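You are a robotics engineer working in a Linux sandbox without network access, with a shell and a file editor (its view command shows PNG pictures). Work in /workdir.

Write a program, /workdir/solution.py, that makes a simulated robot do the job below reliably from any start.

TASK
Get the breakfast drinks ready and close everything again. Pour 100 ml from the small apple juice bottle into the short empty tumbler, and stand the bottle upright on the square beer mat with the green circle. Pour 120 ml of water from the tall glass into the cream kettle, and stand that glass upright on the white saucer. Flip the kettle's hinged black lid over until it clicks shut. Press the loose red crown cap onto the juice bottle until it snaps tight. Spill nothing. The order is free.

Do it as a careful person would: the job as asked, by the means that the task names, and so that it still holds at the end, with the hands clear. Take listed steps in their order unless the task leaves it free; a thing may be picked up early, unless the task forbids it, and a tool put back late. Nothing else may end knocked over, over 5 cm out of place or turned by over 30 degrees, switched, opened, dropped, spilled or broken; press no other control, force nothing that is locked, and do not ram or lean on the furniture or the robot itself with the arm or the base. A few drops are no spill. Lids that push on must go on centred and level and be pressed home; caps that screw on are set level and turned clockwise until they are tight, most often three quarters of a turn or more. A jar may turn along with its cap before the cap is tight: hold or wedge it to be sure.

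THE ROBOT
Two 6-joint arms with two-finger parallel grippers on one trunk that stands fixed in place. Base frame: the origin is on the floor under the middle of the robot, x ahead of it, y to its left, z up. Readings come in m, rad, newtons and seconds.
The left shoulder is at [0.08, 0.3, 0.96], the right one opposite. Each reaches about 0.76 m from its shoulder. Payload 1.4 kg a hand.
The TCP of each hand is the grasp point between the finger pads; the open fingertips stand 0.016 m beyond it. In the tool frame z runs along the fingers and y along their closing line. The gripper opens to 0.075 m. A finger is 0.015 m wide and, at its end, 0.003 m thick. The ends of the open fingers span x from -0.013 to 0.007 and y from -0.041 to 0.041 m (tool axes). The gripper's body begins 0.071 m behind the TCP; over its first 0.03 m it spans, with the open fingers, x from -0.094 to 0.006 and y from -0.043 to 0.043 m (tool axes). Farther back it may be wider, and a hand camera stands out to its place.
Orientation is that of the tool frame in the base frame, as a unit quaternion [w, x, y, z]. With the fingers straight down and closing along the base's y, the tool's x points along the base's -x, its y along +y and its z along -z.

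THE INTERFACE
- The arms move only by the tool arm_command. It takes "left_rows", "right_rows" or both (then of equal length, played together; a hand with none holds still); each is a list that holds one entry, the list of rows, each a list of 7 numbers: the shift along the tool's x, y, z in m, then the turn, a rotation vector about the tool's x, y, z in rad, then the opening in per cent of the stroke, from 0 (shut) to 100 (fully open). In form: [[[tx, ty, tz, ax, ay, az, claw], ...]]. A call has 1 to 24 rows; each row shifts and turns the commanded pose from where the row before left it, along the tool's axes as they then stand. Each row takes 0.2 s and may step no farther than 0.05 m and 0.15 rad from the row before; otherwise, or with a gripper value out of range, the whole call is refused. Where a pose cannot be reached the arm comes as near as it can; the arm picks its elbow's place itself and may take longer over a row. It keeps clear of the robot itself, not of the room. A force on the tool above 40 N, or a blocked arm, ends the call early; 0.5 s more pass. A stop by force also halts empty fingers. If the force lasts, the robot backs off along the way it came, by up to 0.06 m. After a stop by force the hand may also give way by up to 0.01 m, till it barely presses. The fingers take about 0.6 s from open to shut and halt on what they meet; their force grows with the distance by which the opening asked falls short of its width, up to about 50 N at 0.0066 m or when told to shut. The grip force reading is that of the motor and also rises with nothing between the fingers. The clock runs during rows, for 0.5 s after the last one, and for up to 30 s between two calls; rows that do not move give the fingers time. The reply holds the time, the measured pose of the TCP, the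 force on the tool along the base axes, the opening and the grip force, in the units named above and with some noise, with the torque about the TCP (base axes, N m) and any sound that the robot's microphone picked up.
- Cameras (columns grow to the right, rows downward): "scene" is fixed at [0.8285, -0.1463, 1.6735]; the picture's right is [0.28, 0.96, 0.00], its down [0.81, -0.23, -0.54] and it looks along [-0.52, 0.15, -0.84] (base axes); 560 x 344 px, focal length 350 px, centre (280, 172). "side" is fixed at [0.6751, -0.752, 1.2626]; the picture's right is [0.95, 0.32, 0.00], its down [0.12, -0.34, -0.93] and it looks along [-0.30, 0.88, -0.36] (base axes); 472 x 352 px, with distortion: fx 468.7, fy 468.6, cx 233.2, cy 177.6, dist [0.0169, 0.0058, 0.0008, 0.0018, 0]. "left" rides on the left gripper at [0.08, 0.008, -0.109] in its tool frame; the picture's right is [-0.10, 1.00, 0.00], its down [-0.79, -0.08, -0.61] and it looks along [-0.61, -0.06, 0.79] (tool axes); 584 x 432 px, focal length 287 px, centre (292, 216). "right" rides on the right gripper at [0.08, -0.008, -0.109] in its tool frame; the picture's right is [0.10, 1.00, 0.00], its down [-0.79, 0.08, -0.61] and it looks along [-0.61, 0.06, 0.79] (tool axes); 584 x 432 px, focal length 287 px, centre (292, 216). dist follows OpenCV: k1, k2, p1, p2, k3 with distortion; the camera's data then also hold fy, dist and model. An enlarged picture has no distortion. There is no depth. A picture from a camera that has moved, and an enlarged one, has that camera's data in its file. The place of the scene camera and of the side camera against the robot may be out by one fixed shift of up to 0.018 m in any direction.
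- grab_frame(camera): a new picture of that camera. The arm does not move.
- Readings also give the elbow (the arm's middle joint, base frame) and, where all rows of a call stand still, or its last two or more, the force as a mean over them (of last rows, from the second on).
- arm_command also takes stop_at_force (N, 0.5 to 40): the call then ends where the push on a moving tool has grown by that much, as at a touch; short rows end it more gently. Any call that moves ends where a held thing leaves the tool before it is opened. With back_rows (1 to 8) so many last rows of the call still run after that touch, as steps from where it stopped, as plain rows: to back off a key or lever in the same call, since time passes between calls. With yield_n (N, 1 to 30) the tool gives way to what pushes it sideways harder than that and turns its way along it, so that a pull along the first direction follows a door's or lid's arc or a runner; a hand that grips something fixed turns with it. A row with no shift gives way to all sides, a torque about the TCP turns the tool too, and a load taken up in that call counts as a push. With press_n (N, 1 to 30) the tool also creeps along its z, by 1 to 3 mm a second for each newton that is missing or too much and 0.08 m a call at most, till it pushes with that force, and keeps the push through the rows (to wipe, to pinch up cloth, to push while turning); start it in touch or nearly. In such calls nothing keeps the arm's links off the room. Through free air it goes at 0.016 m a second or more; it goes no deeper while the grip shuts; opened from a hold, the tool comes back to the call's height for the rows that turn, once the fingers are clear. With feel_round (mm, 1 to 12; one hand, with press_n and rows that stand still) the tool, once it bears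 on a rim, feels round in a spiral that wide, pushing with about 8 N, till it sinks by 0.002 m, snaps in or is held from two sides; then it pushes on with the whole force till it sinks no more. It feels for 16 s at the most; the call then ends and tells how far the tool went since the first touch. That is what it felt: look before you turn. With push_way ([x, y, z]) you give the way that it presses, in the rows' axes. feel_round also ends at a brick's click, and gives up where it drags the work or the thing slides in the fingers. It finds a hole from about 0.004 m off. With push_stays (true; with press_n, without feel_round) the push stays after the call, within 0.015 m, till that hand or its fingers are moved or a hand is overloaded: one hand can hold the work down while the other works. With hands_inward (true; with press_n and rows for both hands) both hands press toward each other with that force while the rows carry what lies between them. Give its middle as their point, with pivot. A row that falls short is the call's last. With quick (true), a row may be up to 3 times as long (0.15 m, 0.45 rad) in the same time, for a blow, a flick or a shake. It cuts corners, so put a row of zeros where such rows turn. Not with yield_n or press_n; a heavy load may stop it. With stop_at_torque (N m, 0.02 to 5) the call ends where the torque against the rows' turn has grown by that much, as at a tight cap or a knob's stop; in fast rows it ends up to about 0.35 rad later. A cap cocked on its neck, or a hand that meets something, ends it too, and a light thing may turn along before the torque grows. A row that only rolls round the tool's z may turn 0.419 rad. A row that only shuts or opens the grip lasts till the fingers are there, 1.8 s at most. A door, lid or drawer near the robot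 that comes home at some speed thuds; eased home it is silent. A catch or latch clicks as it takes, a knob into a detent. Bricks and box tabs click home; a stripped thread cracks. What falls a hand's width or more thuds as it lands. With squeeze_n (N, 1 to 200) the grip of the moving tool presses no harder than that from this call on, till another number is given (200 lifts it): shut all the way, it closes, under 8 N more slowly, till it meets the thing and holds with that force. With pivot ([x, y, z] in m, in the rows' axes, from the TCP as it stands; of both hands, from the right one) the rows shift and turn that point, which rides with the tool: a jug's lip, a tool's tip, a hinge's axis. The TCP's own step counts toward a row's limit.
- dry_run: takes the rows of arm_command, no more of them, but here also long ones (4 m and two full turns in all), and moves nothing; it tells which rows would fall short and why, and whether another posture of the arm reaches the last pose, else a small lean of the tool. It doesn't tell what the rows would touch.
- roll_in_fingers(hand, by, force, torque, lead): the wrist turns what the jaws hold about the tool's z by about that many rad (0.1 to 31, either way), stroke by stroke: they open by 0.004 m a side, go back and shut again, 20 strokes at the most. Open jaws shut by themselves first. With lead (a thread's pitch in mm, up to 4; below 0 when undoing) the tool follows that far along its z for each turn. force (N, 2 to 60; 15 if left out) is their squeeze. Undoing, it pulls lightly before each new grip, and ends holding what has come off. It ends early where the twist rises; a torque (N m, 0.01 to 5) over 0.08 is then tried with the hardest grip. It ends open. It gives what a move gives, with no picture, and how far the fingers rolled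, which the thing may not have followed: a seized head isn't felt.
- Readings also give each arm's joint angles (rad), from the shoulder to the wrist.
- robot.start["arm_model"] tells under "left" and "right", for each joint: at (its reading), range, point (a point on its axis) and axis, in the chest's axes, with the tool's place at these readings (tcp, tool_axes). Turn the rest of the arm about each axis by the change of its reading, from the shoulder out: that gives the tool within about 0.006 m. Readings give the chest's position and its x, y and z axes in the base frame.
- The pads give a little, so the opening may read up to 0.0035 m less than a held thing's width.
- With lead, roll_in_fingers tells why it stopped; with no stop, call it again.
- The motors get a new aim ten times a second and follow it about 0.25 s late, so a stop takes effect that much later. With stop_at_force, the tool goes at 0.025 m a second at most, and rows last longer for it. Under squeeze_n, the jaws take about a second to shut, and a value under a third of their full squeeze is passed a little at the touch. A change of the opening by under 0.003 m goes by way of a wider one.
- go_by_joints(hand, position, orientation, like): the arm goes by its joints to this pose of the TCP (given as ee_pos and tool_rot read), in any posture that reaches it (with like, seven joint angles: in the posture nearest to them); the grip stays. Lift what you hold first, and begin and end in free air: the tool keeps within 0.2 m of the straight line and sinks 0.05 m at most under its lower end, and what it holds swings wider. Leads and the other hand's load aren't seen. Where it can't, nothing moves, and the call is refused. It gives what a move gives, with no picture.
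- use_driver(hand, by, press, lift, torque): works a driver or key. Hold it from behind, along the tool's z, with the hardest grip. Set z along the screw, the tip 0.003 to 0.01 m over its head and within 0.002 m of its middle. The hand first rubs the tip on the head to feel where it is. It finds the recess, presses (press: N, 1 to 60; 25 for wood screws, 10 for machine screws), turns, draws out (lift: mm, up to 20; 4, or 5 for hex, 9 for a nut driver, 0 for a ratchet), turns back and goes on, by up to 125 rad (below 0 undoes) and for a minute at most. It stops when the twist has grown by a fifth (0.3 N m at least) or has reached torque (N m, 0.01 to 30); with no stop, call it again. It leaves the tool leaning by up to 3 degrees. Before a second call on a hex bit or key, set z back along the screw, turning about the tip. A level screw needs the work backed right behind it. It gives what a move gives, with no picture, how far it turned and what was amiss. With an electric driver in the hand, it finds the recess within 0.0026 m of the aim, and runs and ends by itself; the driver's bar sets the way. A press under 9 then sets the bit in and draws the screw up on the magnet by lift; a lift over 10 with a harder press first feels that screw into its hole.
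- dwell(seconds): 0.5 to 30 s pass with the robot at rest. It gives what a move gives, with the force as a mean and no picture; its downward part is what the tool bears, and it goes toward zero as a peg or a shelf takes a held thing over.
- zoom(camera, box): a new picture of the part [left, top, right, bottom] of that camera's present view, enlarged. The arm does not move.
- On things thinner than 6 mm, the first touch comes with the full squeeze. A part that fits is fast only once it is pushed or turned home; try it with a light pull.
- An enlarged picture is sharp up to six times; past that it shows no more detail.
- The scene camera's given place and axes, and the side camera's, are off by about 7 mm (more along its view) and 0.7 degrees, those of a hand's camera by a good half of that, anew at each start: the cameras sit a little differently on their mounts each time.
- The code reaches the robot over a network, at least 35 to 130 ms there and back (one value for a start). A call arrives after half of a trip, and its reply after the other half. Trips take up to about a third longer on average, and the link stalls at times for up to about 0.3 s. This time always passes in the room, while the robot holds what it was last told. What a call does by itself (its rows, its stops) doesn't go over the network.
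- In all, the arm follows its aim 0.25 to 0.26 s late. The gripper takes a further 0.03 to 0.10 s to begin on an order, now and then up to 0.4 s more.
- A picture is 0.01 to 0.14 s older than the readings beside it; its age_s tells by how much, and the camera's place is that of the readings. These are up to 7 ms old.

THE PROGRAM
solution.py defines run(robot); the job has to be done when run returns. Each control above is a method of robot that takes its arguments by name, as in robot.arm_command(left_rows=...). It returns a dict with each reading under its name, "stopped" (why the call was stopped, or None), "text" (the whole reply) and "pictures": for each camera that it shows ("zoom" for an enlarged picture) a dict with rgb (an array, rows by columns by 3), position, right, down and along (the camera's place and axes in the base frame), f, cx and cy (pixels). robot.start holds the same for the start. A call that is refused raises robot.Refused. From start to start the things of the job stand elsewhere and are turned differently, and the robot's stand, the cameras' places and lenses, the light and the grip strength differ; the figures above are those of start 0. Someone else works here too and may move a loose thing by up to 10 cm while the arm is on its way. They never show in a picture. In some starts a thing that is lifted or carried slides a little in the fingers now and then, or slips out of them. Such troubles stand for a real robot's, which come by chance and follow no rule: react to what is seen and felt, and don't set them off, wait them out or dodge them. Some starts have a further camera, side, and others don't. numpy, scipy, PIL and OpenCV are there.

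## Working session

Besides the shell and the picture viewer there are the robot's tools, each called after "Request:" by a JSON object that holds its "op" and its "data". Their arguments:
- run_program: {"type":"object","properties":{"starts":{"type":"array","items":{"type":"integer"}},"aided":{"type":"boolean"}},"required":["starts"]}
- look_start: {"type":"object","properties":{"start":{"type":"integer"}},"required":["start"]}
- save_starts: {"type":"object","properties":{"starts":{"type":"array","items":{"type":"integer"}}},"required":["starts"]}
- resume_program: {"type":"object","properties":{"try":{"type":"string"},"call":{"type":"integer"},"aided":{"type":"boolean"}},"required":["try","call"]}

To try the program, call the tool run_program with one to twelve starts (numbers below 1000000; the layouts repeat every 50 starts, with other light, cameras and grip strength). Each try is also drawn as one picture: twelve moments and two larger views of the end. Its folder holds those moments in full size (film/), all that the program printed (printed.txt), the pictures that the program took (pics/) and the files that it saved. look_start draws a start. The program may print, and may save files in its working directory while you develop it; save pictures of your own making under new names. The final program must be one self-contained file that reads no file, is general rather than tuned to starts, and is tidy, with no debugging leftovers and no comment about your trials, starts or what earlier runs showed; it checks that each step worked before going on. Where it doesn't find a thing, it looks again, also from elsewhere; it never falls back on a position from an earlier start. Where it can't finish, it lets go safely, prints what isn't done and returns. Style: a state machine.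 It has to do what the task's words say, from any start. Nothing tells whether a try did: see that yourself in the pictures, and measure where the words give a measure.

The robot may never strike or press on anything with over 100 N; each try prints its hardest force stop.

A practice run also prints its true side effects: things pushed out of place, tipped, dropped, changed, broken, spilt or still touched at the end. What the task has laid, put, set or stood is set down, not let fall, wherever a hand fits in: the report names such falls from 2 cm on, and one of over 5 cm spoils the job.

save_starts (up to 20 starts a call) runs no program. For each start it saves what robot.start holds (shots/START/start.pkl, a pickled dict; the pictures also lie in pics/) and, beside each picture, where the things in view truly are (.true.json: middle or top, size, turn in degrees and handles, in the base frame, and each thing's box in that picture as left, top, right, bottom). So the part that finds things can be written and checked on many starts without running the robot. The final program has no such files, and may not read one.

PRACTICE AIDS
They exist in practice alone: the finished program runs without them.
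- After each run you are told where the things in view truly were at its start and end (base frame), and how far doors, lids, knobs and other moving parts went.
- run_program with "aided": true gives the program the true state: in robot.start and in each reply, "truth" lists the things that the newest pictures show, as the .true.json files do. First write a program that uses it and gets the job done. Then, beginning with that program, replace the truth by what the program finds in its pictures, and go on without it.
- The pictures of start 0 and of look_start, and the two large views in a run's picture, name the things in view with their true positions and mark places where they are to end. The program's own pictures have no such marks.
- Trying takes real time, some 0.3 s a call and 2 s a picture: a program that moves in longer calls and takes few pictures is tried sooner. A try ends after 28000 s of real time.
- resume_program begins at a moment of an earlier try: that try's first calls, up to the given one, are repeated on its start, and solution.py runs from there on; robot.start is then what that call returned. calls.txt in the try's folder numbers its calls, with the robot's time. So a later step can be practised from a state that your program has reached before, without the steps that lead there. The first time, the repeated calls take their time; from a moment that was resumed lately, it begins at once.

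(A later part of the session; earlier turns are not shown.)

```bash
cd /workdir && wc -l src/*.py && cat tools/mk.sh && cat src/a_geometry.py src/b_things.py
```

```text
   182 src/a_geometry.py
   109 src/b_things.py
   302 src/c_planning.py
   178 src/d_arm.py
    64 src/dev.py
    52 src/devbase.py
   170 src/e_views.py
    44 src/exp1.py
    34 src/exp10.py
    34 src/exp11.py
    20 src/exp12.py
    24 src/exp2.py
    15 src/exp3.py
    45 src/exp4.py
    65 src/exp5.py
    11 src/exp6.py
    32 src/exp7.py
    21 src/exp8.py
    43 src/exp9.py
    60 src/exp_arm.py
   130 src/f_finding.py
   233 src/g_table.py
   471 src/h_job.py
    60 src/kin.py
  2399 total
#!/bin/bash
/workdir/tools/build.sh a_geometry.py b_things.py c_planning.py d_arm.py e_views.py f_finding.py g_table.py dev.py h_job.py "$@"
import re
from collections import Counter
from dataclasses import dataclass
from functools import partial

import cv2
import numpy as np
from scipy.spatial.transform import Rotation

# ---------------------------------------------------------------------------------------------------------------
# Poses are 4 x 4 matrices in the base frame; most helpers also take stacks of them.
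# ---------------------------------------------------------------------------------------------------------------

UP = np.array([0.0, 0.0, 1.0])
TABLE_Z = 0.746
rad = np.radians


def unit(v):
    v = np.asarray(v, float)
    return v / np.maximum(np.linalg.norm(v, axis=-1, keepdims=True), 1e-12)


def heading(angle):
    angle = np.asarray(angle, float)
    return np.stack([np.cos(angle), np.sin(angle), np.zeros_like(angle)], -1)


def bearing(v):
    return np.arctan2(v[..., 1], v[..., 0])


def wrap(angle):
    return (angle + np.pi) % (2 * np.pi) - np.pi


def rot(vector):
    vector = np.asarray(vector, float)
    return Rotation.from_rotvec(vector.reshape(-1, 3)).as_matrix().reshape(vector.shape + (3,))


def rotvec(matrix):
    return Rotation.from_matrix(matrix.reshape(-1, 3, 3)).as_rotvec().reshape(matrix.shape[:-1])


def rot_about(axis, angle):
    """Rotation about the coordinate axis 0, 1 or 2."""
    angle = np.asarray(angle, float)
    out = np.zeros(angle.shape + (3, 3))
    i, j = (axis + 1) % 3, (axis + 2) % 3
    out[..., axis, axis] = 1
    out[..., i, i] = out[..., j, j] = np.cos(angle)
    out[..., j, i] = np.sin(angle)
    out[..., i, j] = -np.sin(angle)
    return out


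def pose(place=(0, 0, 0), axes=np.eye(3)):
    place = np.asarray(place, float)
    out = np.zeros(np.broadcast_shapes(place.shape[:-1], axes.shape[:-2]) + (4, 4))
    out[..., :3, :3], out[..., :3, 3], out[..., 3, 3] = axes, place, 1
    return out


def shifted(frame, by):
    return pose(frame[..., :3, 3] + by, frame[..., :3, :3])


def apply(frame, points):
    """Points (n, 3) given in a frame, or in each of a stack of frames, in the parent's axes."""
    return np.asarray(points, float) @ np.swapaxes(frame[..., :3, :3], -1, -2) + frame[..., None, :3, 3]


def tool_axes(yaw, pitch, roll=0.0):
    """Tool axes with the fingers pointing along yaw and by pitch below the horizon."""
    return rot_about(2, yaw) @ rot_about(1, np.asarray(pitch) + np.pi / 2) @ rot_about(2, roll)


def gap_between(a, b):
    """Distance and angle between poses."""
    cosine = ((a[..., :3, :3] * b[..., :3, :3]).sum((-1, -2)) - 1) / 2
    return np.linalg.norm(a[..., :3, 3] - b[..., :3, 3], axis=-1), np.arccos(np.clip(cosine, -1, 1))


def blend(a, b, share):
    share = np.asarray(share, float)[..., None]
    turn = rotvec(np.swapaxes(a[..., :3, :3], -1, -2) @ b[..., :3, :3])
    return pose(a[..., :3, 3] + share * (b[..., :3, 3] - a[..., :3, 3]), a[..., :3, :3] @ rot(share * turn))


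def densify(path, step=0.02, turn=0.12):
    out = [np.asarray(path[:1])]
    for a, b in zip(path[:-1], path[1:]):
        distance, angle = gap_between(a, b)
        count = max(1, int(np.ceil(max(distance / step, angle / turn))))
        out.append(blend(a, b, np.arange(1, count + 1) / count))
    return np.concatenate(out)


# ---------------------------------------------------------------------------------------------------------------
# The arms. Angles: base yaw, shoulder, elbow, wrist pitch, wrist yaw, roll, with the same signs for both arms.
# ---------------------------------------------------------------------------------------------------------------

SIDE = {"left": 1.0, "right": -1.0}
UPPER_ARM, FOREARM, FOREARM_BEND, WRIST_LINK = 0.264, 0.2522, 0.2402, 0.074
WRIST_TO_TCP = np.array([0.044, 0.0, 0.1663])
JOINT_LOW = np.array([-1.9, -1.536, 0.035, -1.536, -1.536, -2.06])
JOINT_HIGH = np.array([1.9, 2.06, 3.05, 1.536, 1.536, 2.06])
STROKE = 0.075
NO_BALLS = np.zeros((0, 4))
FINGER_END = 0.016
FINGER_BALLS = np.array([[-0.002, 0.001, 0.008, 0.009], [-0.006, 0.003, -0.008, 0.012], [-0.010, 0.006, -0.028, 0.017],
                         [-0.010, 0.011, -0.055, 0.019], [-0.040, 0.010, -0.056, 0.018], [-0.076, 0.009, -0.069, 0.019]])
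BODY_BALLS = np.array([[x, y, -0.085, 0.018] for x in (-0.011, -0.044, -0.077) for y in (-0.028, 0.0, 0.028)]
                      + [[-0.044, 0, z, 0.033] for z in (-0.115, -0.145, -0.175)]
                      + [[x, 0, -0.123, 0.011] for x in (0.0, 0.02, 0.04, 0.06)] + [[0.083, 0, -0.121, 0.022]])
ROUGH_HAND = np.array([[0, 0, -0.03, 0.06], [-0.04, 0, -0.1, 0.07], [0.07, 0, -0.12, 0.04]])
WRIST_BALLS = np.array([[-0.066, 0, 0.07, 0.046], [-0.03, 0, 0.03, 0.036], [0, 0, 0, 0.046]])


class Chain:
    """The links of one arm. offsets: by how much each joint truly stands beyond its motor's angle."""

    def __init__(self, hand, offsets=np.zeros(6), shift=np.zeros(3)):
        self.base, self.offsets = np.array([0.06, 0.3 * SIDE[hand], 0.96]) + shift, offsets

    def solve(self, tool):
        """Motor angles for tool poses, and the slack (rad) to the nearest limit, below zero where out of reach."""
        axes = tool[..., :3, :3]
        wrist = tool[..., :3, 3] - axes @ WRIST_TO_TCP - self.base
        yaw, radius = bearing(wrist), np.hypot(wrist[..., 0], wrist[..., 1])
        local = rot_about(2, -yaw) @ axes
        sideways = np.arcsin(np.clip(local[..., 1, 2], -1, 1))
        pitch = np.pi / 2 + np.arctan2(-local[..., 2, 2], local[..., 0, 2])
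        pitch = np.where(pitch < -0.5, pitch + 2 * np.pi, pitch)
        out, up = radius - 0.02 - WRIST_LINK * np.sin(pitch), wrist[..., 2] - WRIST_LINK * np.cos(pitch)
        cosine = (out ** 2 + up ** 2 - UPPER_ARM ** 2 - FOREARM ** 2) / (2 * UPPER_ARM * FOREARM)
        bend = np.arccos(np.clip(cosine, -1, 1))
        shoulder = np.arctan2(out, up) - np.arctan2(FOREARM * np.sin(bend), UPPER_ARM + FOREARM * np.cos(bend))
        elbow = bend + FOREARM_BEND
        roll = bearing((rot_about(0, sideways) @ rot_about(1, -pitch) @ local)[..., :, 0])
        joints = np.stack([yaw, shoulder, elbow, pitch - shoulder - elbow, sideways, roll], -1) - self.offsets
        slack = np.minimum(joints - JOINT_LOW, JOINT_HIGH - joints).min(-1)
        return joints, np.minimum.reduce([slack, (0.97 - cosine) * 2, (radius - 0.07) * 5, 1.4 - np.abs(sideways)])

    def joints(self, tool):
        return self.solve(tool)[0]

    def links(self, joints):
        """Shoulder and elbow places, the frame of the wrist link, and the tool pose."""
        joints = joints + self.offsets
        plane = rot_about(2, joints[..., 0])
        upper, fore, pitch = np.moveaxis(np.cumsum(joints[..., 1:4], -1), -1, 0)
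        shoulder = self.base + 0.02 * plane[..., 0]
        elbow = shoulder + UPPER_ARM * (plane @ rot_about(1, upper))[..., 2]
        wrist = pose(elbow + FOREARM * (plane @ rot_about(1, fore - FOREARM_BEND))[..., 2], plane @ rot_about(1, pitch))
        axes = wrist[..., :3, :3] @ rot_about(0, -joints[..., 4]) @ rot_about(2, joints[..., 5])
        tcp = wrist[..., :3, 3] + WRIST_LINK * wrist[..., :3, 2] + axes @ WRIST_TO_TCP
        return shoulder, elbow, wrist, pose(tcp, axes)

    def tool(self, joints):
        return self.links(joints)[3]

    def lever_arms(self, joints, point):
        """How fast a point on the tool rises with each joint."""
        nudged = joints[..., None, :] + 1e-4 * np.vstack([np.zeros(6), np.eye(6)])
        heights = apply(self.tool(nudged), [point])[..., 0, 2]
        return (heights[..., 1:] - heights[..., :1]) / 1e-4

    def balls(self, joints, on_tool):
        """Centres and radii of the balls that cover what rides on the tool, the wrist, the forearm and the elbow."""
        _, elbow, wrist, tool = self.links(joints)
        shares = np.linspace(0, 0.8, 5)[:, None]
        forearm = elbow[..., None, :] * (1 - shares) + wrist[..., None, :3, 3] * shares
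        centres = np.concatenate([apply(tool, on_tool[:, :3]), apply(wrist, WRIST_BALLS[:, :3]), forearm], -2)
        return centres, np.concatenate([on_tool[:, 3], WRIST_BALLS[:, 3], np.full(len(shares), 0.052)])


def hand_balls(width=STROKE):
    """Balls (x, y, z, radius) in the tool frame that cover the hand; the fingers come first, from their tips on."""
    finger = FINGER_BALLS + [0, width / 2, 0, 0]
    return np.vstack([np.stack([finger, finger * [1, -1, 1, 1]], 1).reshape(-1, 4), BODY_BALLS])


# ---------------------------------------------------------------------------------------------------------------
# The things on the table. Profiles are rows of (height, radius); a thing's place is the middle of its foot.
# ---------------------------------------------------------------------------------------------------------------

WEIR = 0.59


def segment(radius, cut):
    """The area of a circle beyond a line at this distance from its middle."""
    cut = np.clip(cut / radius, -1, 1)
    return radius ** 2 * (np.arccos(cut) - cut * np.sqrt(1 - cut ** 2))


class Vessel:
    """A body of revolution that holds liquid."""

    def __init__(self, outer, inner):
        self.outer, self.inner = np.array(outer), np.array(inner)
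        self.height, self.mouth = self.outer[-1]
        self.radius = self.outer[:, 1].max()
        self.levels = np.linspace(self.inner[0, 0], self.height, 150)
        self.bores = np.interp(self.levels, *self.inner.T)
        self.slice_ml = 1e6 * (self.levels[1] - self.levels[0])

    def outer_radius(self, height):
        return np.interp(height, *self.outer.T)

    def bore(self, height):
        return np.interp(height, *self.inner.T)

    def volume(self, level):
        """Millilitres in the upright vessel when filled to this height above its foot."""
        areas = np.pi * self.bores ** 2
        return np.interp(level, self.levels, (np.cumsum(areas) - areas / 2 - areas[0] / 2) * self.slice_ml)

    def poured(self, volume, tilts, seconds):
        """The millilitres that have run over the lip, as over a weir, after each of these tilts has lasted so long."""
        heads, mouth, out = np.linspace(0, 0.05, 26), self.bores[-1], [0.0]
        flows = 1e6 * WEIR * segment(mouth, mouth - heads) * np.sqrt(9.81 * heads)
        for tilt in tilts:
            cuts = mouth - (self.height - self.levels) / np.tan(tilt) - heads[:, None] / np.sin(tilt)
            head = np.interp(volume - out[-1], segment(self.bores, cuts).sum(1) * self.slice_ml, heads)
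            out.append(out[-1] + seconds * np.interp(np.sqrt(head), np.sqrt(heads), flows ** 0.25) ** 4)
        return np.array(out[1:])

    def balls(self):
        """Balls (x, y, z, radius) that cover the vessel: along its axis and round its foot and mouth."""
        heights = np.linspace(0.028, self.height - self.mouth, 6)
        core = np.column_stack([0 * heights, 0 * heights, heights, self.outer_radius(heights)])
        ring = heading(np.arange(8) * np.pi / 4)
        edges = [np.column_stack([ring * (r - 0.006) + UP * h, np.full(8, 0.007)])
                 for h, r in ((0.006, self.outer[1, 1]), (self.height - 0.006, self.mouth))]
        return np.vstack([core] + edges)


VESSELS = {
    "bottle": Vessel([(0, 0.025), (0.004, 0.0278), (0.097, 0.0278), (0.12, 0.0235), (0.14, 0.0178), (0.158, 0.013),
                      (0.19, 0.0125)],
                     [(0.006, 0.0252), (0.097, 0.0252), (0.12, 0.021), (0.14, 0.0152), (0.158, 0.0104), (0.19, 0.0098)]),
    "glass": Vessel([(0, 0.0275), (0.002, 0.0286), (0.15, 0.0304)], [(0.0135, 0.0265), (0.15, 0.0282)]),
    "tumbler": Vessel([(0, 0.0337), (0.002, 0.0349), (0.088, 0.0392)], [(0.015, 0.033), (0.088, 0.0367)]),
    "kettle": Vessel([(0, 0.076), (0.016, 0.078), (0.196, 0.06)], [(0.02, 0.075), (0.196, 0.057)]),
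}
GRIP_WIDTHS = {"bottle": 0.0554, "glass": 0.059, "cap": 0.0285}
EMPTY_WEIGHTS = {"bottle": 2.35, "glass": 2.8}
SEAT_HEIGHTS = {"mat": 0.002, "saucer": 0.006}
MAT_HEIGHT, MAT_CIRCLE = 0.003, 0.036
SAUCER_RADIUS, SAUCER_HEIGHT = 0.06, 0.014
CAP_RADIUS, CAP_HEIGHT = 0.0148, 0.008
LID_OPEN, LID_RADIUS, LID_MIDDLE, LID_TOP, LID_THICKNESS = rad(82), 0.056, 0.0575, 0.006, 0.012
LID_BEHIND = rad(112)
LID_HINGE = np.array([0.0615, 0.0, 0.199])
LID_KNOB = np.array([-0.0745, 0.0, 0.02])
HANDLE, HANDLE_RADIUS = np.array([[0.075, 0, 0.18], [0.12, 0, 0.174], [0.126, 0, 0.058], [0.085, 0, 0.046]]), 0.0105
SWITCH = 0.111 * heading(rad(-60)) + 0.022 * UP


def lid_frame(kettle, angle):
    """Frame at the hinge, z out of the lid's top, the lid along -x. The kettle's own x points to its handle."""
    return kettle @ pose(LID_HINGE, rot_about(1, angle))


def posts_of(name, frame, lid_angle):
    """Upright rounded cylinders (x, y, radius, bottom, top, padding) that cover a thing."""
    x, y, z = frame[:3, 3]
    if name == "bottle":
        steps = [(0.028, 0.11), (0.025, 0.128), (0.021, 0.145), (0.016, 0.194)]
    elif name == "kettle":
        steps = [(0.078, 0.06), (0.073, 0.12), (0.067, 0.16), (0.063, 0.196)]
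    elif name in VESSELS:
        steps = [(VESSELS[name].radius, VESSELS[name].height)]
    else:
        steps = {"saucer": [(SAUCER_RADIUS, SAUCER_HEIGHT)], "cap": [(CAP_RADIUS, CAP_HEIGHT)], "mat": []}[name]
    posts = [[x, y, radius, z, z + top, 0] for radius, top in steps]
    if name == "kettle":
        parts = apply(frame, [[0.125, 0, 0], [0.1, 0, 0], [0.078, 0, 0], [-0.06, 0, 0], SWITCH])
        spans = [(0.014, 0.04, 0.19), (0.014, 0.03, 0.197), (0.014, 0.03, 0.197), (0.019, 0.16, 0.196), (0.022, 0, 0.035)]
        posts += [[p[0], p[1], radius, z + low, z + top, 0] for p, (radius, low, top) in zip(parts, spans)]
        if lid_angle is not None:
            posts += lid_posts(frame, lid_angle)
    return posts


def lid_posts(kettle, angle):
    ring = np.vstack([0.046 * heading(np.arange(14) * np.pi / 7), 0.022 * heading(np.arange(6) * np.pi / 3)])
    points = apply(lid_frame(kettle, angle), np.vstack([ring - [LID_MIDDLE, 0, 0], LID_KNOB]))
    return [[x, y, 0, z, z, 0.011] for x, y, z in points]
```

```bash
cd /workdir && cat src/c_planning.py
```

```text
# ---------------------------------------------------------------------------------------------------------------
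# Planning: every choice of a pose or a path is the one with the most room to things, robot and joint limits.
# ---------------------------------------------------------------------------------------------------------------

AMPLE = 0.035
GRIP_DEPTH = 0.005
APPROACH = 0.085
HOVER = 0.06
DROOP = 0.045
CLUTTER_HEIGHT = 0.15
ROBOT_POSTS = [[-0.05, 0, 0.035, 0, 2, 0], [0.06, 0.3, 0.05, 0, 0.99, 0], [0.06, -0.3, 0.05, 0, 0.99, 0]]
GRIPS = {"bottle": [(15, 0.084), (21, 0.082), (27, 0.084), (32, 0.088)],
         "glass": [(20, 0.08), (27, 0.08), (10, 0.11), (15, 0.095), (25, 0.095), (35, 0.1), (45, 0.11)]}
CAP_PITCHES = rad([0, 12, 20])
CAP_OPENING = 0.05


def balls_in_hand(name, grip):
    """The balls of a vessel in the tool frame; grip is the vessel's pose in that frame."""
    balls = VESSELS[name].balls()
    return np.column_stack([apply(grip, balls[:, :3]), balls[:, 3]])


def post_distance(centres, radii, posts):
    posts = np.asarray(posts, np.float32)
    centres = centres.astype(np.float32)[..., None, :]
    out = np.hypot(centres[..., 0] - posts[:, 0], centres[..., 1] - posts[:, 1]) - posts[:, 2]
    over = np.maximum(posts[:, 3] - centres[..., 2], centres[..., 2] - posts[:, 4])
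    distance = np.hypot(np.maximum(out, 0), np.maximum(over, 0)) + np.minimum(np.maximum(out, over), 0) - posts[:, 5]
    return (distance.min(-1) - radii).min(-1)


class Space:
    """What one arm has to keep clear of. The table beyond x = far counts as cluttered."""

    def __init__(self, chain, posts, far):
        self.chain, self.posts, self.far = chain, ROBOT_POSTS + posts, far

    def room(self, tools, balls, load=NO_BALLS, resting=False, reaching_down=0):
        """Least distance for each tool pose. A resting load and the first few balls may touch the table."""
        joints, slack = self.chain.solve(tools.reshape(-1, 4, 4))
        room = np.minimum(slack * 0.2, 0.1)
        on_tool = np.vstack([balls, load])
        reachable = np.flatnonzero(slack > 0)
        for part in np.array_split(reachable, len(reachable) // 300 + 1):
            centres, radii = self.chain.balls(joints[part], on_tool)
            x, y, z = np.moveaxis(centres, -1, 0)
            floor = z - TABLE_Z
            floor[:, :reaching_down] = 1
            if resting:
                floor[:, len(balls):len(on_tool)] = 1
            crossbar = np.hypot(np.maximum(x - 0.15, 0), np.maximum(z - 0.865, 0))
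            clutter = np.maximum(np.minimum(self.far - x, 0.65 - np.abs(y)), z - TABLE_Z - CLUTTER_HEIGHT)
            fixed = (np.minimum.reduce([floor + 0.008, crossbar, clutter + 0.01]) - radii).min(-1)
            shoulder, elbow, _, _ = self.chain.links(joints[part])
            along = unit(elbow - shoulder)[:, None]
            offset = centres[:, :len(on_tool)] - shoulder[:, None]
            offset -= along * np.clip((offset * along).sum(-1, keepdims=True), 0, UPPER_ARM)
            own = (np.linalg.norm(offset, axis=-1) - on_tool[:, 3]).min(-1) - 0.045
            room[part] = np.minimum.reduce([room[part], fixed, own, post_distance(centres, radii, self.posts)])
        return room.reshape(tools.shape[:-2])

    def route(self, start, goal, balls, load=NO_BALLS):
        """The poses of a short, free path, or None. With a load the tool goes straight and turns about the vertical."""
        rng, level = np.random.default_rng(0), len(load) > 0
        ends = self.room(np.array([start, goal]), balls, load)

        def poses_of(corners):
            if level:
                return densify(corners, 0.015, 0.1)
            joints = self.chain.joints(np.array(corners))
            counts = (np.abs(np.diff(joints, axis=0)) @ [30, 30, 25, 15, 12, 8]).astype(int) + 2
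            return self.chain.tool(np.vstack([np.linspace(a, b, n) for a, b, n in zip(joints, joints[1:], counts)]))

        def shortfall(poses):
            wanted = np.full(len(poses), 0.03)
            for end, room in zip((start, goal), ends):
                distance, angle = gap_between(poses, end)
                wanted = np.minimum(wanted, room - 0.003 + 0.15 * (distance + 0.1 * angle))
            if np.abs(np.diff(self.chain.joints(poses), axis=0)).max(initial=0) > 0.6:
                return 1.0
            return (wanted - self.room(poses, balls, load)).max()

        def raised(frame, height):
            return shifted(frame, UP * max(0, height - frame[2, 3]))

        heights = max(start[2, 3], goal[2, 3]) + np.array([0, 0.04, 0.08, 0.13, 0.19])
        paths = [[start, goal]] + [[start, raised(start, h), raised(goal, h), goal] for h in heights]
        middles = blend(start, goal, rng.uniform(0.1, 0.9, 800))
        turns = rng.normal(0, 0.45, (800, 3)) * (UP if level else 1)
        middles = pose(middles[:, :3, 3] + rng.normal([-0.03, 0, 0.06], [0.1, 0.1, 0.07], (800, 3)),
                       rot(turns) @ middles[:, :3, :3])
        for middle in middles[self.room(middles, balls, load) > 0.03][:90]:
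            first, last = (raised(end, min(middle[2, 3], end[2, 3] + rng.uniform(-0.1, 0.25))) for end in (start, goal))
            paths.append([start, first, middle, last, goal])
        paths.sort(key=lambda path: np.dot([1, 0.1], np.sum(gap_between(np.array(path[:-1]), np.array(path[1:])), 1)))
        best, least = None, 0.018
        for poses in (poses_of(path) for path in paths if self.chain.solve(np.array(path[1:-1] or [goal]))[1].min() > 0):
            lack = shortfall(poses)
            if lack <= 0:
                return poses
            if lack < least:
                best, least = poses, lack
        return best


def search(merit_of, low, high, count):
    """The best parameters between two bounds, by sampling and narrowing in; also their merit."""
    rng = np.random.default_rng(0)
    low, high = np.array(low, float), np.array(high, float)
    samples = rng.uniform(low, high, (count, len(low)))
    for spread in (0.08, 0.04, 0.02):
        best = samples[np.argsort(-merit_of(samples))[:12]]
        samples = np.vstack([best, np.repeat(best, 20, 0) + rng.normal(0, spread, (240, len(low))) * (high - low)])
        samples = np.clip(samples, low, high)
    merits = merit_of(samples)
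    return samples[merits.argmax()], merits.max()


def side_grip(pitch, height):
    """A vessel's pose in the tool frame when it is gripped from the side at this height."""
    axes = tool_axes(0, pitch)
    return np.linalg.inv(pose(UP * height + GRIP_DEPTH * axes[:, 2], axes))


def top_grip(pitch):
    """The cap's pose in the tool frame when it is gripped from above, with the fingertips on the table."""
    return pose([-0.003, 0, FINGER_END - 0.0015], rot_about(1, np.pi + pitch))


def standing_tools(place, grip, yaws):
    """Tool poses that hold a thing upright at a place."""
    return pose(place, rot_about(2, yaws)) @ np.linalg.inv(grip)


def plan_stand(space, name, place, grip):
    """The best tool pose at a standing vessel, the shift to where the open hand is clear of it, and the merit."""
    vessel = VESSELS[name]
    yaws, slopes = (grid.ravel() for grid in np.meshgrid(rad(np.arange(-130, 131, 5.0)), [0.3, 0.8, 1.6, 4.0]))
    tools = standing_tools(place, grip, yaws)
    over_top = place[2] + vessel.height + 0.045 - tools[:, 2, 3]
    aways = (UP * slopes[:, None] - heading(yaws)) * np.minimum(APPROACH, over_top / slopes)[:, None]
    outward = shifted(tools[:, None], np.linspace(0, 1, 5)[:, None] * aways[:, None])
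    upward = shifted(tools[:, None], np.array([0, HOVER / 2, HOVER])[:, None] * UP)
    room = np.minimum.reduce([
        space.room(outward, hand_balls()).min(1),
        space.room(upward, hand_balls(2 * vessel.radius), balls_in_hand(name, grip), resting=True).min(1),
        post_distance(apply(outward, BODY_BALLS[:, :3]), BODY_BALLS[:, 3], posts_of(name, pose(place), None)).min(1) + 0.012])
    merit = np.minimum(room, AMPLE) - 0.003 * np.abs(space.chain.joints(tools)[:, 4]) - 0.001 * np.abs(slopes - 0.8)
    best = merit.argmax()
    return tools[best], aways[best], merit[best]


def plan_cap(space, place, grip):
    """The best tool pose that holds the cap level at a place; also its merit."""
    tools = standing_tools(place, grip, rad(np.arange(-180, 180, 5.0)))
    room = space.room(shifted(tools[:, None], np.array([0, 0.025, 0.05])[:, None] * UP), hand_balls(CAP_OPENING), reaching_down=6)
    merit = np.minimum(room.min(1), AMPLE) - 0.003 * np.abs(space.chain.joints(tools)[:, 5])
    return tools[merit.argmax()], merit.max()


def plan_capping(table):
    """The merit, the hand and the grip that serve best to take the cap and set it on; upright fingers are preferred."""
    mouth, options = table.place("bottle") + VESSELS["bottle"].height * UP, []
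    for hand in SIDE:
        for pitch in CAP_PITCHES:
            grip = top_grip(pitch)
            merit = min(plan_cap(table.space(hand, ["cap"]), table.place("cap"), grip)[1],
                        plan_cap(table.space(hand, ["cap", "bottle"]), mouth, grip)[1])
            options.append((merit - 0.05 * pitch, (merit, hand, grip)))
    return max(options, key=lambda option: option[0])[1]


class Pour:
    """Poses of a vessel that tilts toward a receiver, with its lip over the receiver once it is ready to flow.

    way: the direction of the tilt; turn: the hand's yaw from it; gap: the lip's height over the rim; short, aside:
    the lip's place from the middle of the opening; unwind: how far the hand yaws back as the vessel comes upright.
    """

    LOWERING = rad(12)

    def __init__(self, drink, place, choice):
        self.drink, self.place, self.vessel, self.receiver = drink, place, VESSELS[drink.vessel], VESSELS[drink.receiver]
        self.way, self.turn, self.gap, self.short, self.aside, self.unwind = np.moveaxis(choice, -1, 0)

    def vessel_pose(self, tilt):
        toward, across, ready = heading(self.way), heading(self.way + np.pi / 2), self.drink.ready_tilt

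        def axes_at(angle, spin):
            return rot(across * np.asarray(angle)[..., None]) @ rot_about(2, self.way + self.turn + spin)

        flowing = np.maximum(tilt, ready)
        lip = self.vessel.mouth * heading(-self.turn) + self.vessel.height * UP
        over = self.receiver.height + self.gap + 0.03 * np.maximum(1 / np.tan(flowing), 0)
        aim = self.place - self.short[..., None] * toward + self.aside[..., None] * across + over[..., None] * UP
        foot = aim - (axes_at(flowing, 0) @ lip[..., None])[..., 0]
        lift = np.asarray(np.interp(tilt, [0, ready - self.LOWERING, ready], [0.05, 0.025, 0]))
        return pose(foot + lift[..., None] * UP, axes_at(tilt, self.unwind * np.clip(1 - tilt / ready, 0, 1)))


def plan_pour(space, drink, place, grip):
    """The best way to pour from a held vessel into the receiver at a place; also its merit."""
    ready, most = drink.ready_tilt, drink.most_tilt
    tilts = np.array([0, ready - Pour.LOWERING, 0, ready / 3, 2 * ready / 3, ready, (ready + most) / 2, most])
    drooping = np.arange(len(tilts)) < 2
    balls, load = hand_balls(2 * VESSELS[drink.vessel].radius), balls_in_hand(drink.vessel, grip)
    leeway = VESSELS[drink.receiver].bores[-1] / 5

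    def merit_of(choices):
        tools = Pour(drink, place, choices[:, None]).vessel_pose(tilts) @ np.linalg.inv(grip)
        joints, slack = space.chain.solve(tools[:, 2:])
        good = (slack.min(1) > 0) & (np.abs(np.diff(joints, axis=1)).max((1, 2)) < 1.2)
        room = np.full(len(choices), -0.2)
        room[good] = (space.room(shifted(tools[good], -DROOP * drooping[:, None] * UP), balls, load) + 0.02 * drooping).min(1)
        _, turn, gap, short, aside, unwind = choices.T
        return (np.minimum(room + 0.005, AMPLE) - 0.12 * (gap - 0.02) - 0.15 * np.hypot(short - drink.throw, aside)
                - 0.01 * np.cos(turn) ** 2 - 0.003 * np.abs(joints[:, -1, 4]) - 0.003 * np.abs(unwind))

    choice, merit = search(merit_of, [-np.pi, rad(-130), 0.015, drink.throw - leeway / 2, -leeway, -0.8],
                           [np.pi, rad(130), 0.18, drink.throw + leeway / 2, leeway, 0.8], 4000)
    return Pour(drink, place, choice), merit


def plan_transfer(table, drink):
    """The merit, the hand and the side grip that serve best to take, pour and set down a vessel."""
    name, options = drink.vessel, []
    for hand in SIDE:
        free, at_stand = table.space(hand, [name]), table.space(hand, [name, drink.stand])
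        for pitch, height in GRIPS[name]:
            grip = side_grip(rad(pitch), height)
            ends = [plan_stand(free, name, table.place(name), grip)[2], plan_stand(at_stand, name, table.seat(drink.stand), grip)[2]]
            options.append((ends, hand, grip, free))
    best = (-np.inf, None, None)
    for ends, hand, grip, free in sorted(options, key=lambda option: -min(option[0]))[:7]:
        if 0.8 * min(ends) + 0.2 * AMPLE > best[0] + 0.002:
            merits = ends + [plan_pour(free, drink, table.place(drink.receiver), grip)[1]]
            best = max(best, (0.8 * min(merits) + 0.2 * np.mean(merits), hand, grip), key=lambda option: option[0])
    return best


def lid_stroke(kettle, choice, angles):
    """Tool poses whose shut fingertips lie on the lid's top at these angles.

    choice: the touched spot (from the hinge, to the side), the tool's yaw and pitch at first and at last, its roll.
    """
    reach, aside, yaw, pitch, last_yaw, last_pitch, roll = np.moveaxis(choice, -1, 0)
    done = np.clip(1 - angles / LID_OPEN, 0, 1)
    axes = tool_axes(yaw + done * (last_yaw - yaw), pitch + done * (last_pitch - pitch), roll)
    lid, spot = lid_frame(kettle, angles), np.stack([-reach, aside, 0 * reach + LID_TOP + 0.004], -1)
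    return lid @ pose(spot, np.swapaxes(lid[..., :3, :3], -1, -2) @ axes) @ pose([0.003, 0, 0.004 - FINGER_END])


def plan_lid(space, kettle):
    """The best stroke that folds the lid shut, in a space without the lid; also its merit."""
    angles = np.r_[LID_BEHIND, np.linspace(LID_OPEN, 0, 5)]
    to_lid = np.linalg.inv(lid_frame(kettle, np.minimum(angles, LID_OPEN)))
    balls = hand_balls(0)[4:]
    lid = [[-LID_MIDDLE, 0, LID_RADIUS, LID_TOP - LID_THICKNESS, LID_TOP, 0], [*LID_KNOB[:2], 0.013, 0, 0.028, 0]]

    def merit_of(choices):
        tools = lid_stroke(kettle, choices[:, None], angles)
        joints, slack = space.chain.solve(tools)
        good = (slack.min(1) > 0) & (np.abs(np.diff(joints, axis=1)).max((1, 2)) < 0.7)
        room = np.full(len(choices), -0.2)
        from_lid = post_distance(apply(to_lid @ tools[good], balls[:, :3]), balls[:, 3], lid)
        room[good] = np.minimum(space.room(tools[good], balls) + 0.01, from_lid + 0.012).min(1)
        reach, aside, yaw, pitch, last_yaw, last_pitch, roll = choices.T
        on_lid = np.minimum(LID_RADIUS - np.hypot(reach - LID_MIDDLE, aside), np.hypot(reach + LID_KNOB[0], aside) - 0.008)
        return (np.minimum(room, AMPLE) + 2 * np.minimum(on_lid - 0.018, 0) + 0.2 * reach + 0.006 * np.sin(last_pitch)
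                - 0.004 * (np.abs(last_yaw - yaw) + np.abs(last_pitch - pitch)) - 0.001 * np.abs(roll))

    return search(merit_of, [0.055, -0.036, -1.9, -0.1, -1.9, 0.3, -1.9], [0.095, 0.036, 1.9, 1.5, 1.9, 1.5, 1.9], 5000)


def plan_lookout(space, camera, balls, points, blockers, former):
    """A tool pose from which the hand's camera sees the points well and otherwise than from the former places."""
    middle = points.mean(0)

    def cameras_of(choices):
        way, rise, distance, roll = choices.T
        axes = tool_axes(way, rise, roll)
        return pose(middle - distance[:, None] * axes[..., 2], axes @ rot_about(0, -0.35))

    def merit_of(choices):
        cameras = cameras_of(choices)
        room = space.room(cameras @ np.linalg.inv(camera), balls)
        eyes = cameras[room > 0, :3, 3]
        rays, to_balls = points - eyes[:, None], blockers[:, :3] - eyes[:, None]
        ahead = unit(rays) @ np.swapaxes(to_balls, 1, 2)
        crossed = (to_balls ** 2).sum(-1)[:, None] - ahead ** 2 < blockers[:, 3] ** 2
        hidden = np.ones(len(choices))
        hidden[room > 0] = (crossed & (ahead > 0) & (ahead < np.linalg.norm(rays, axis=-1)[..., None])).any(-1).mean(-1)
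        way, rise, distance, roll = choices.T
        glare = np.clip(np.cos(way) * np.cos(rise) - 0.35, 0, 1)
        repeated = sum(np.exp(-np.linalg.norm(cameras[:, :3, 3] - place, axis=-1) / 0.15) for place in former)
        return 60 * np.minimum(room - AMPLE, 0) - 2 * hidden - glare - repeated - 0.7 * np.abs(rise - 0.8) - 0.5 * distance

    choice, merit = search(merit_of, [-np.pi, 0.45, 0.25, -np.pi], [np.pi, 1.35, 0.75, np.pi], 8000)
    return cameras_of(choice[None])[0] @ np.linalg.inv(camera), merit
```

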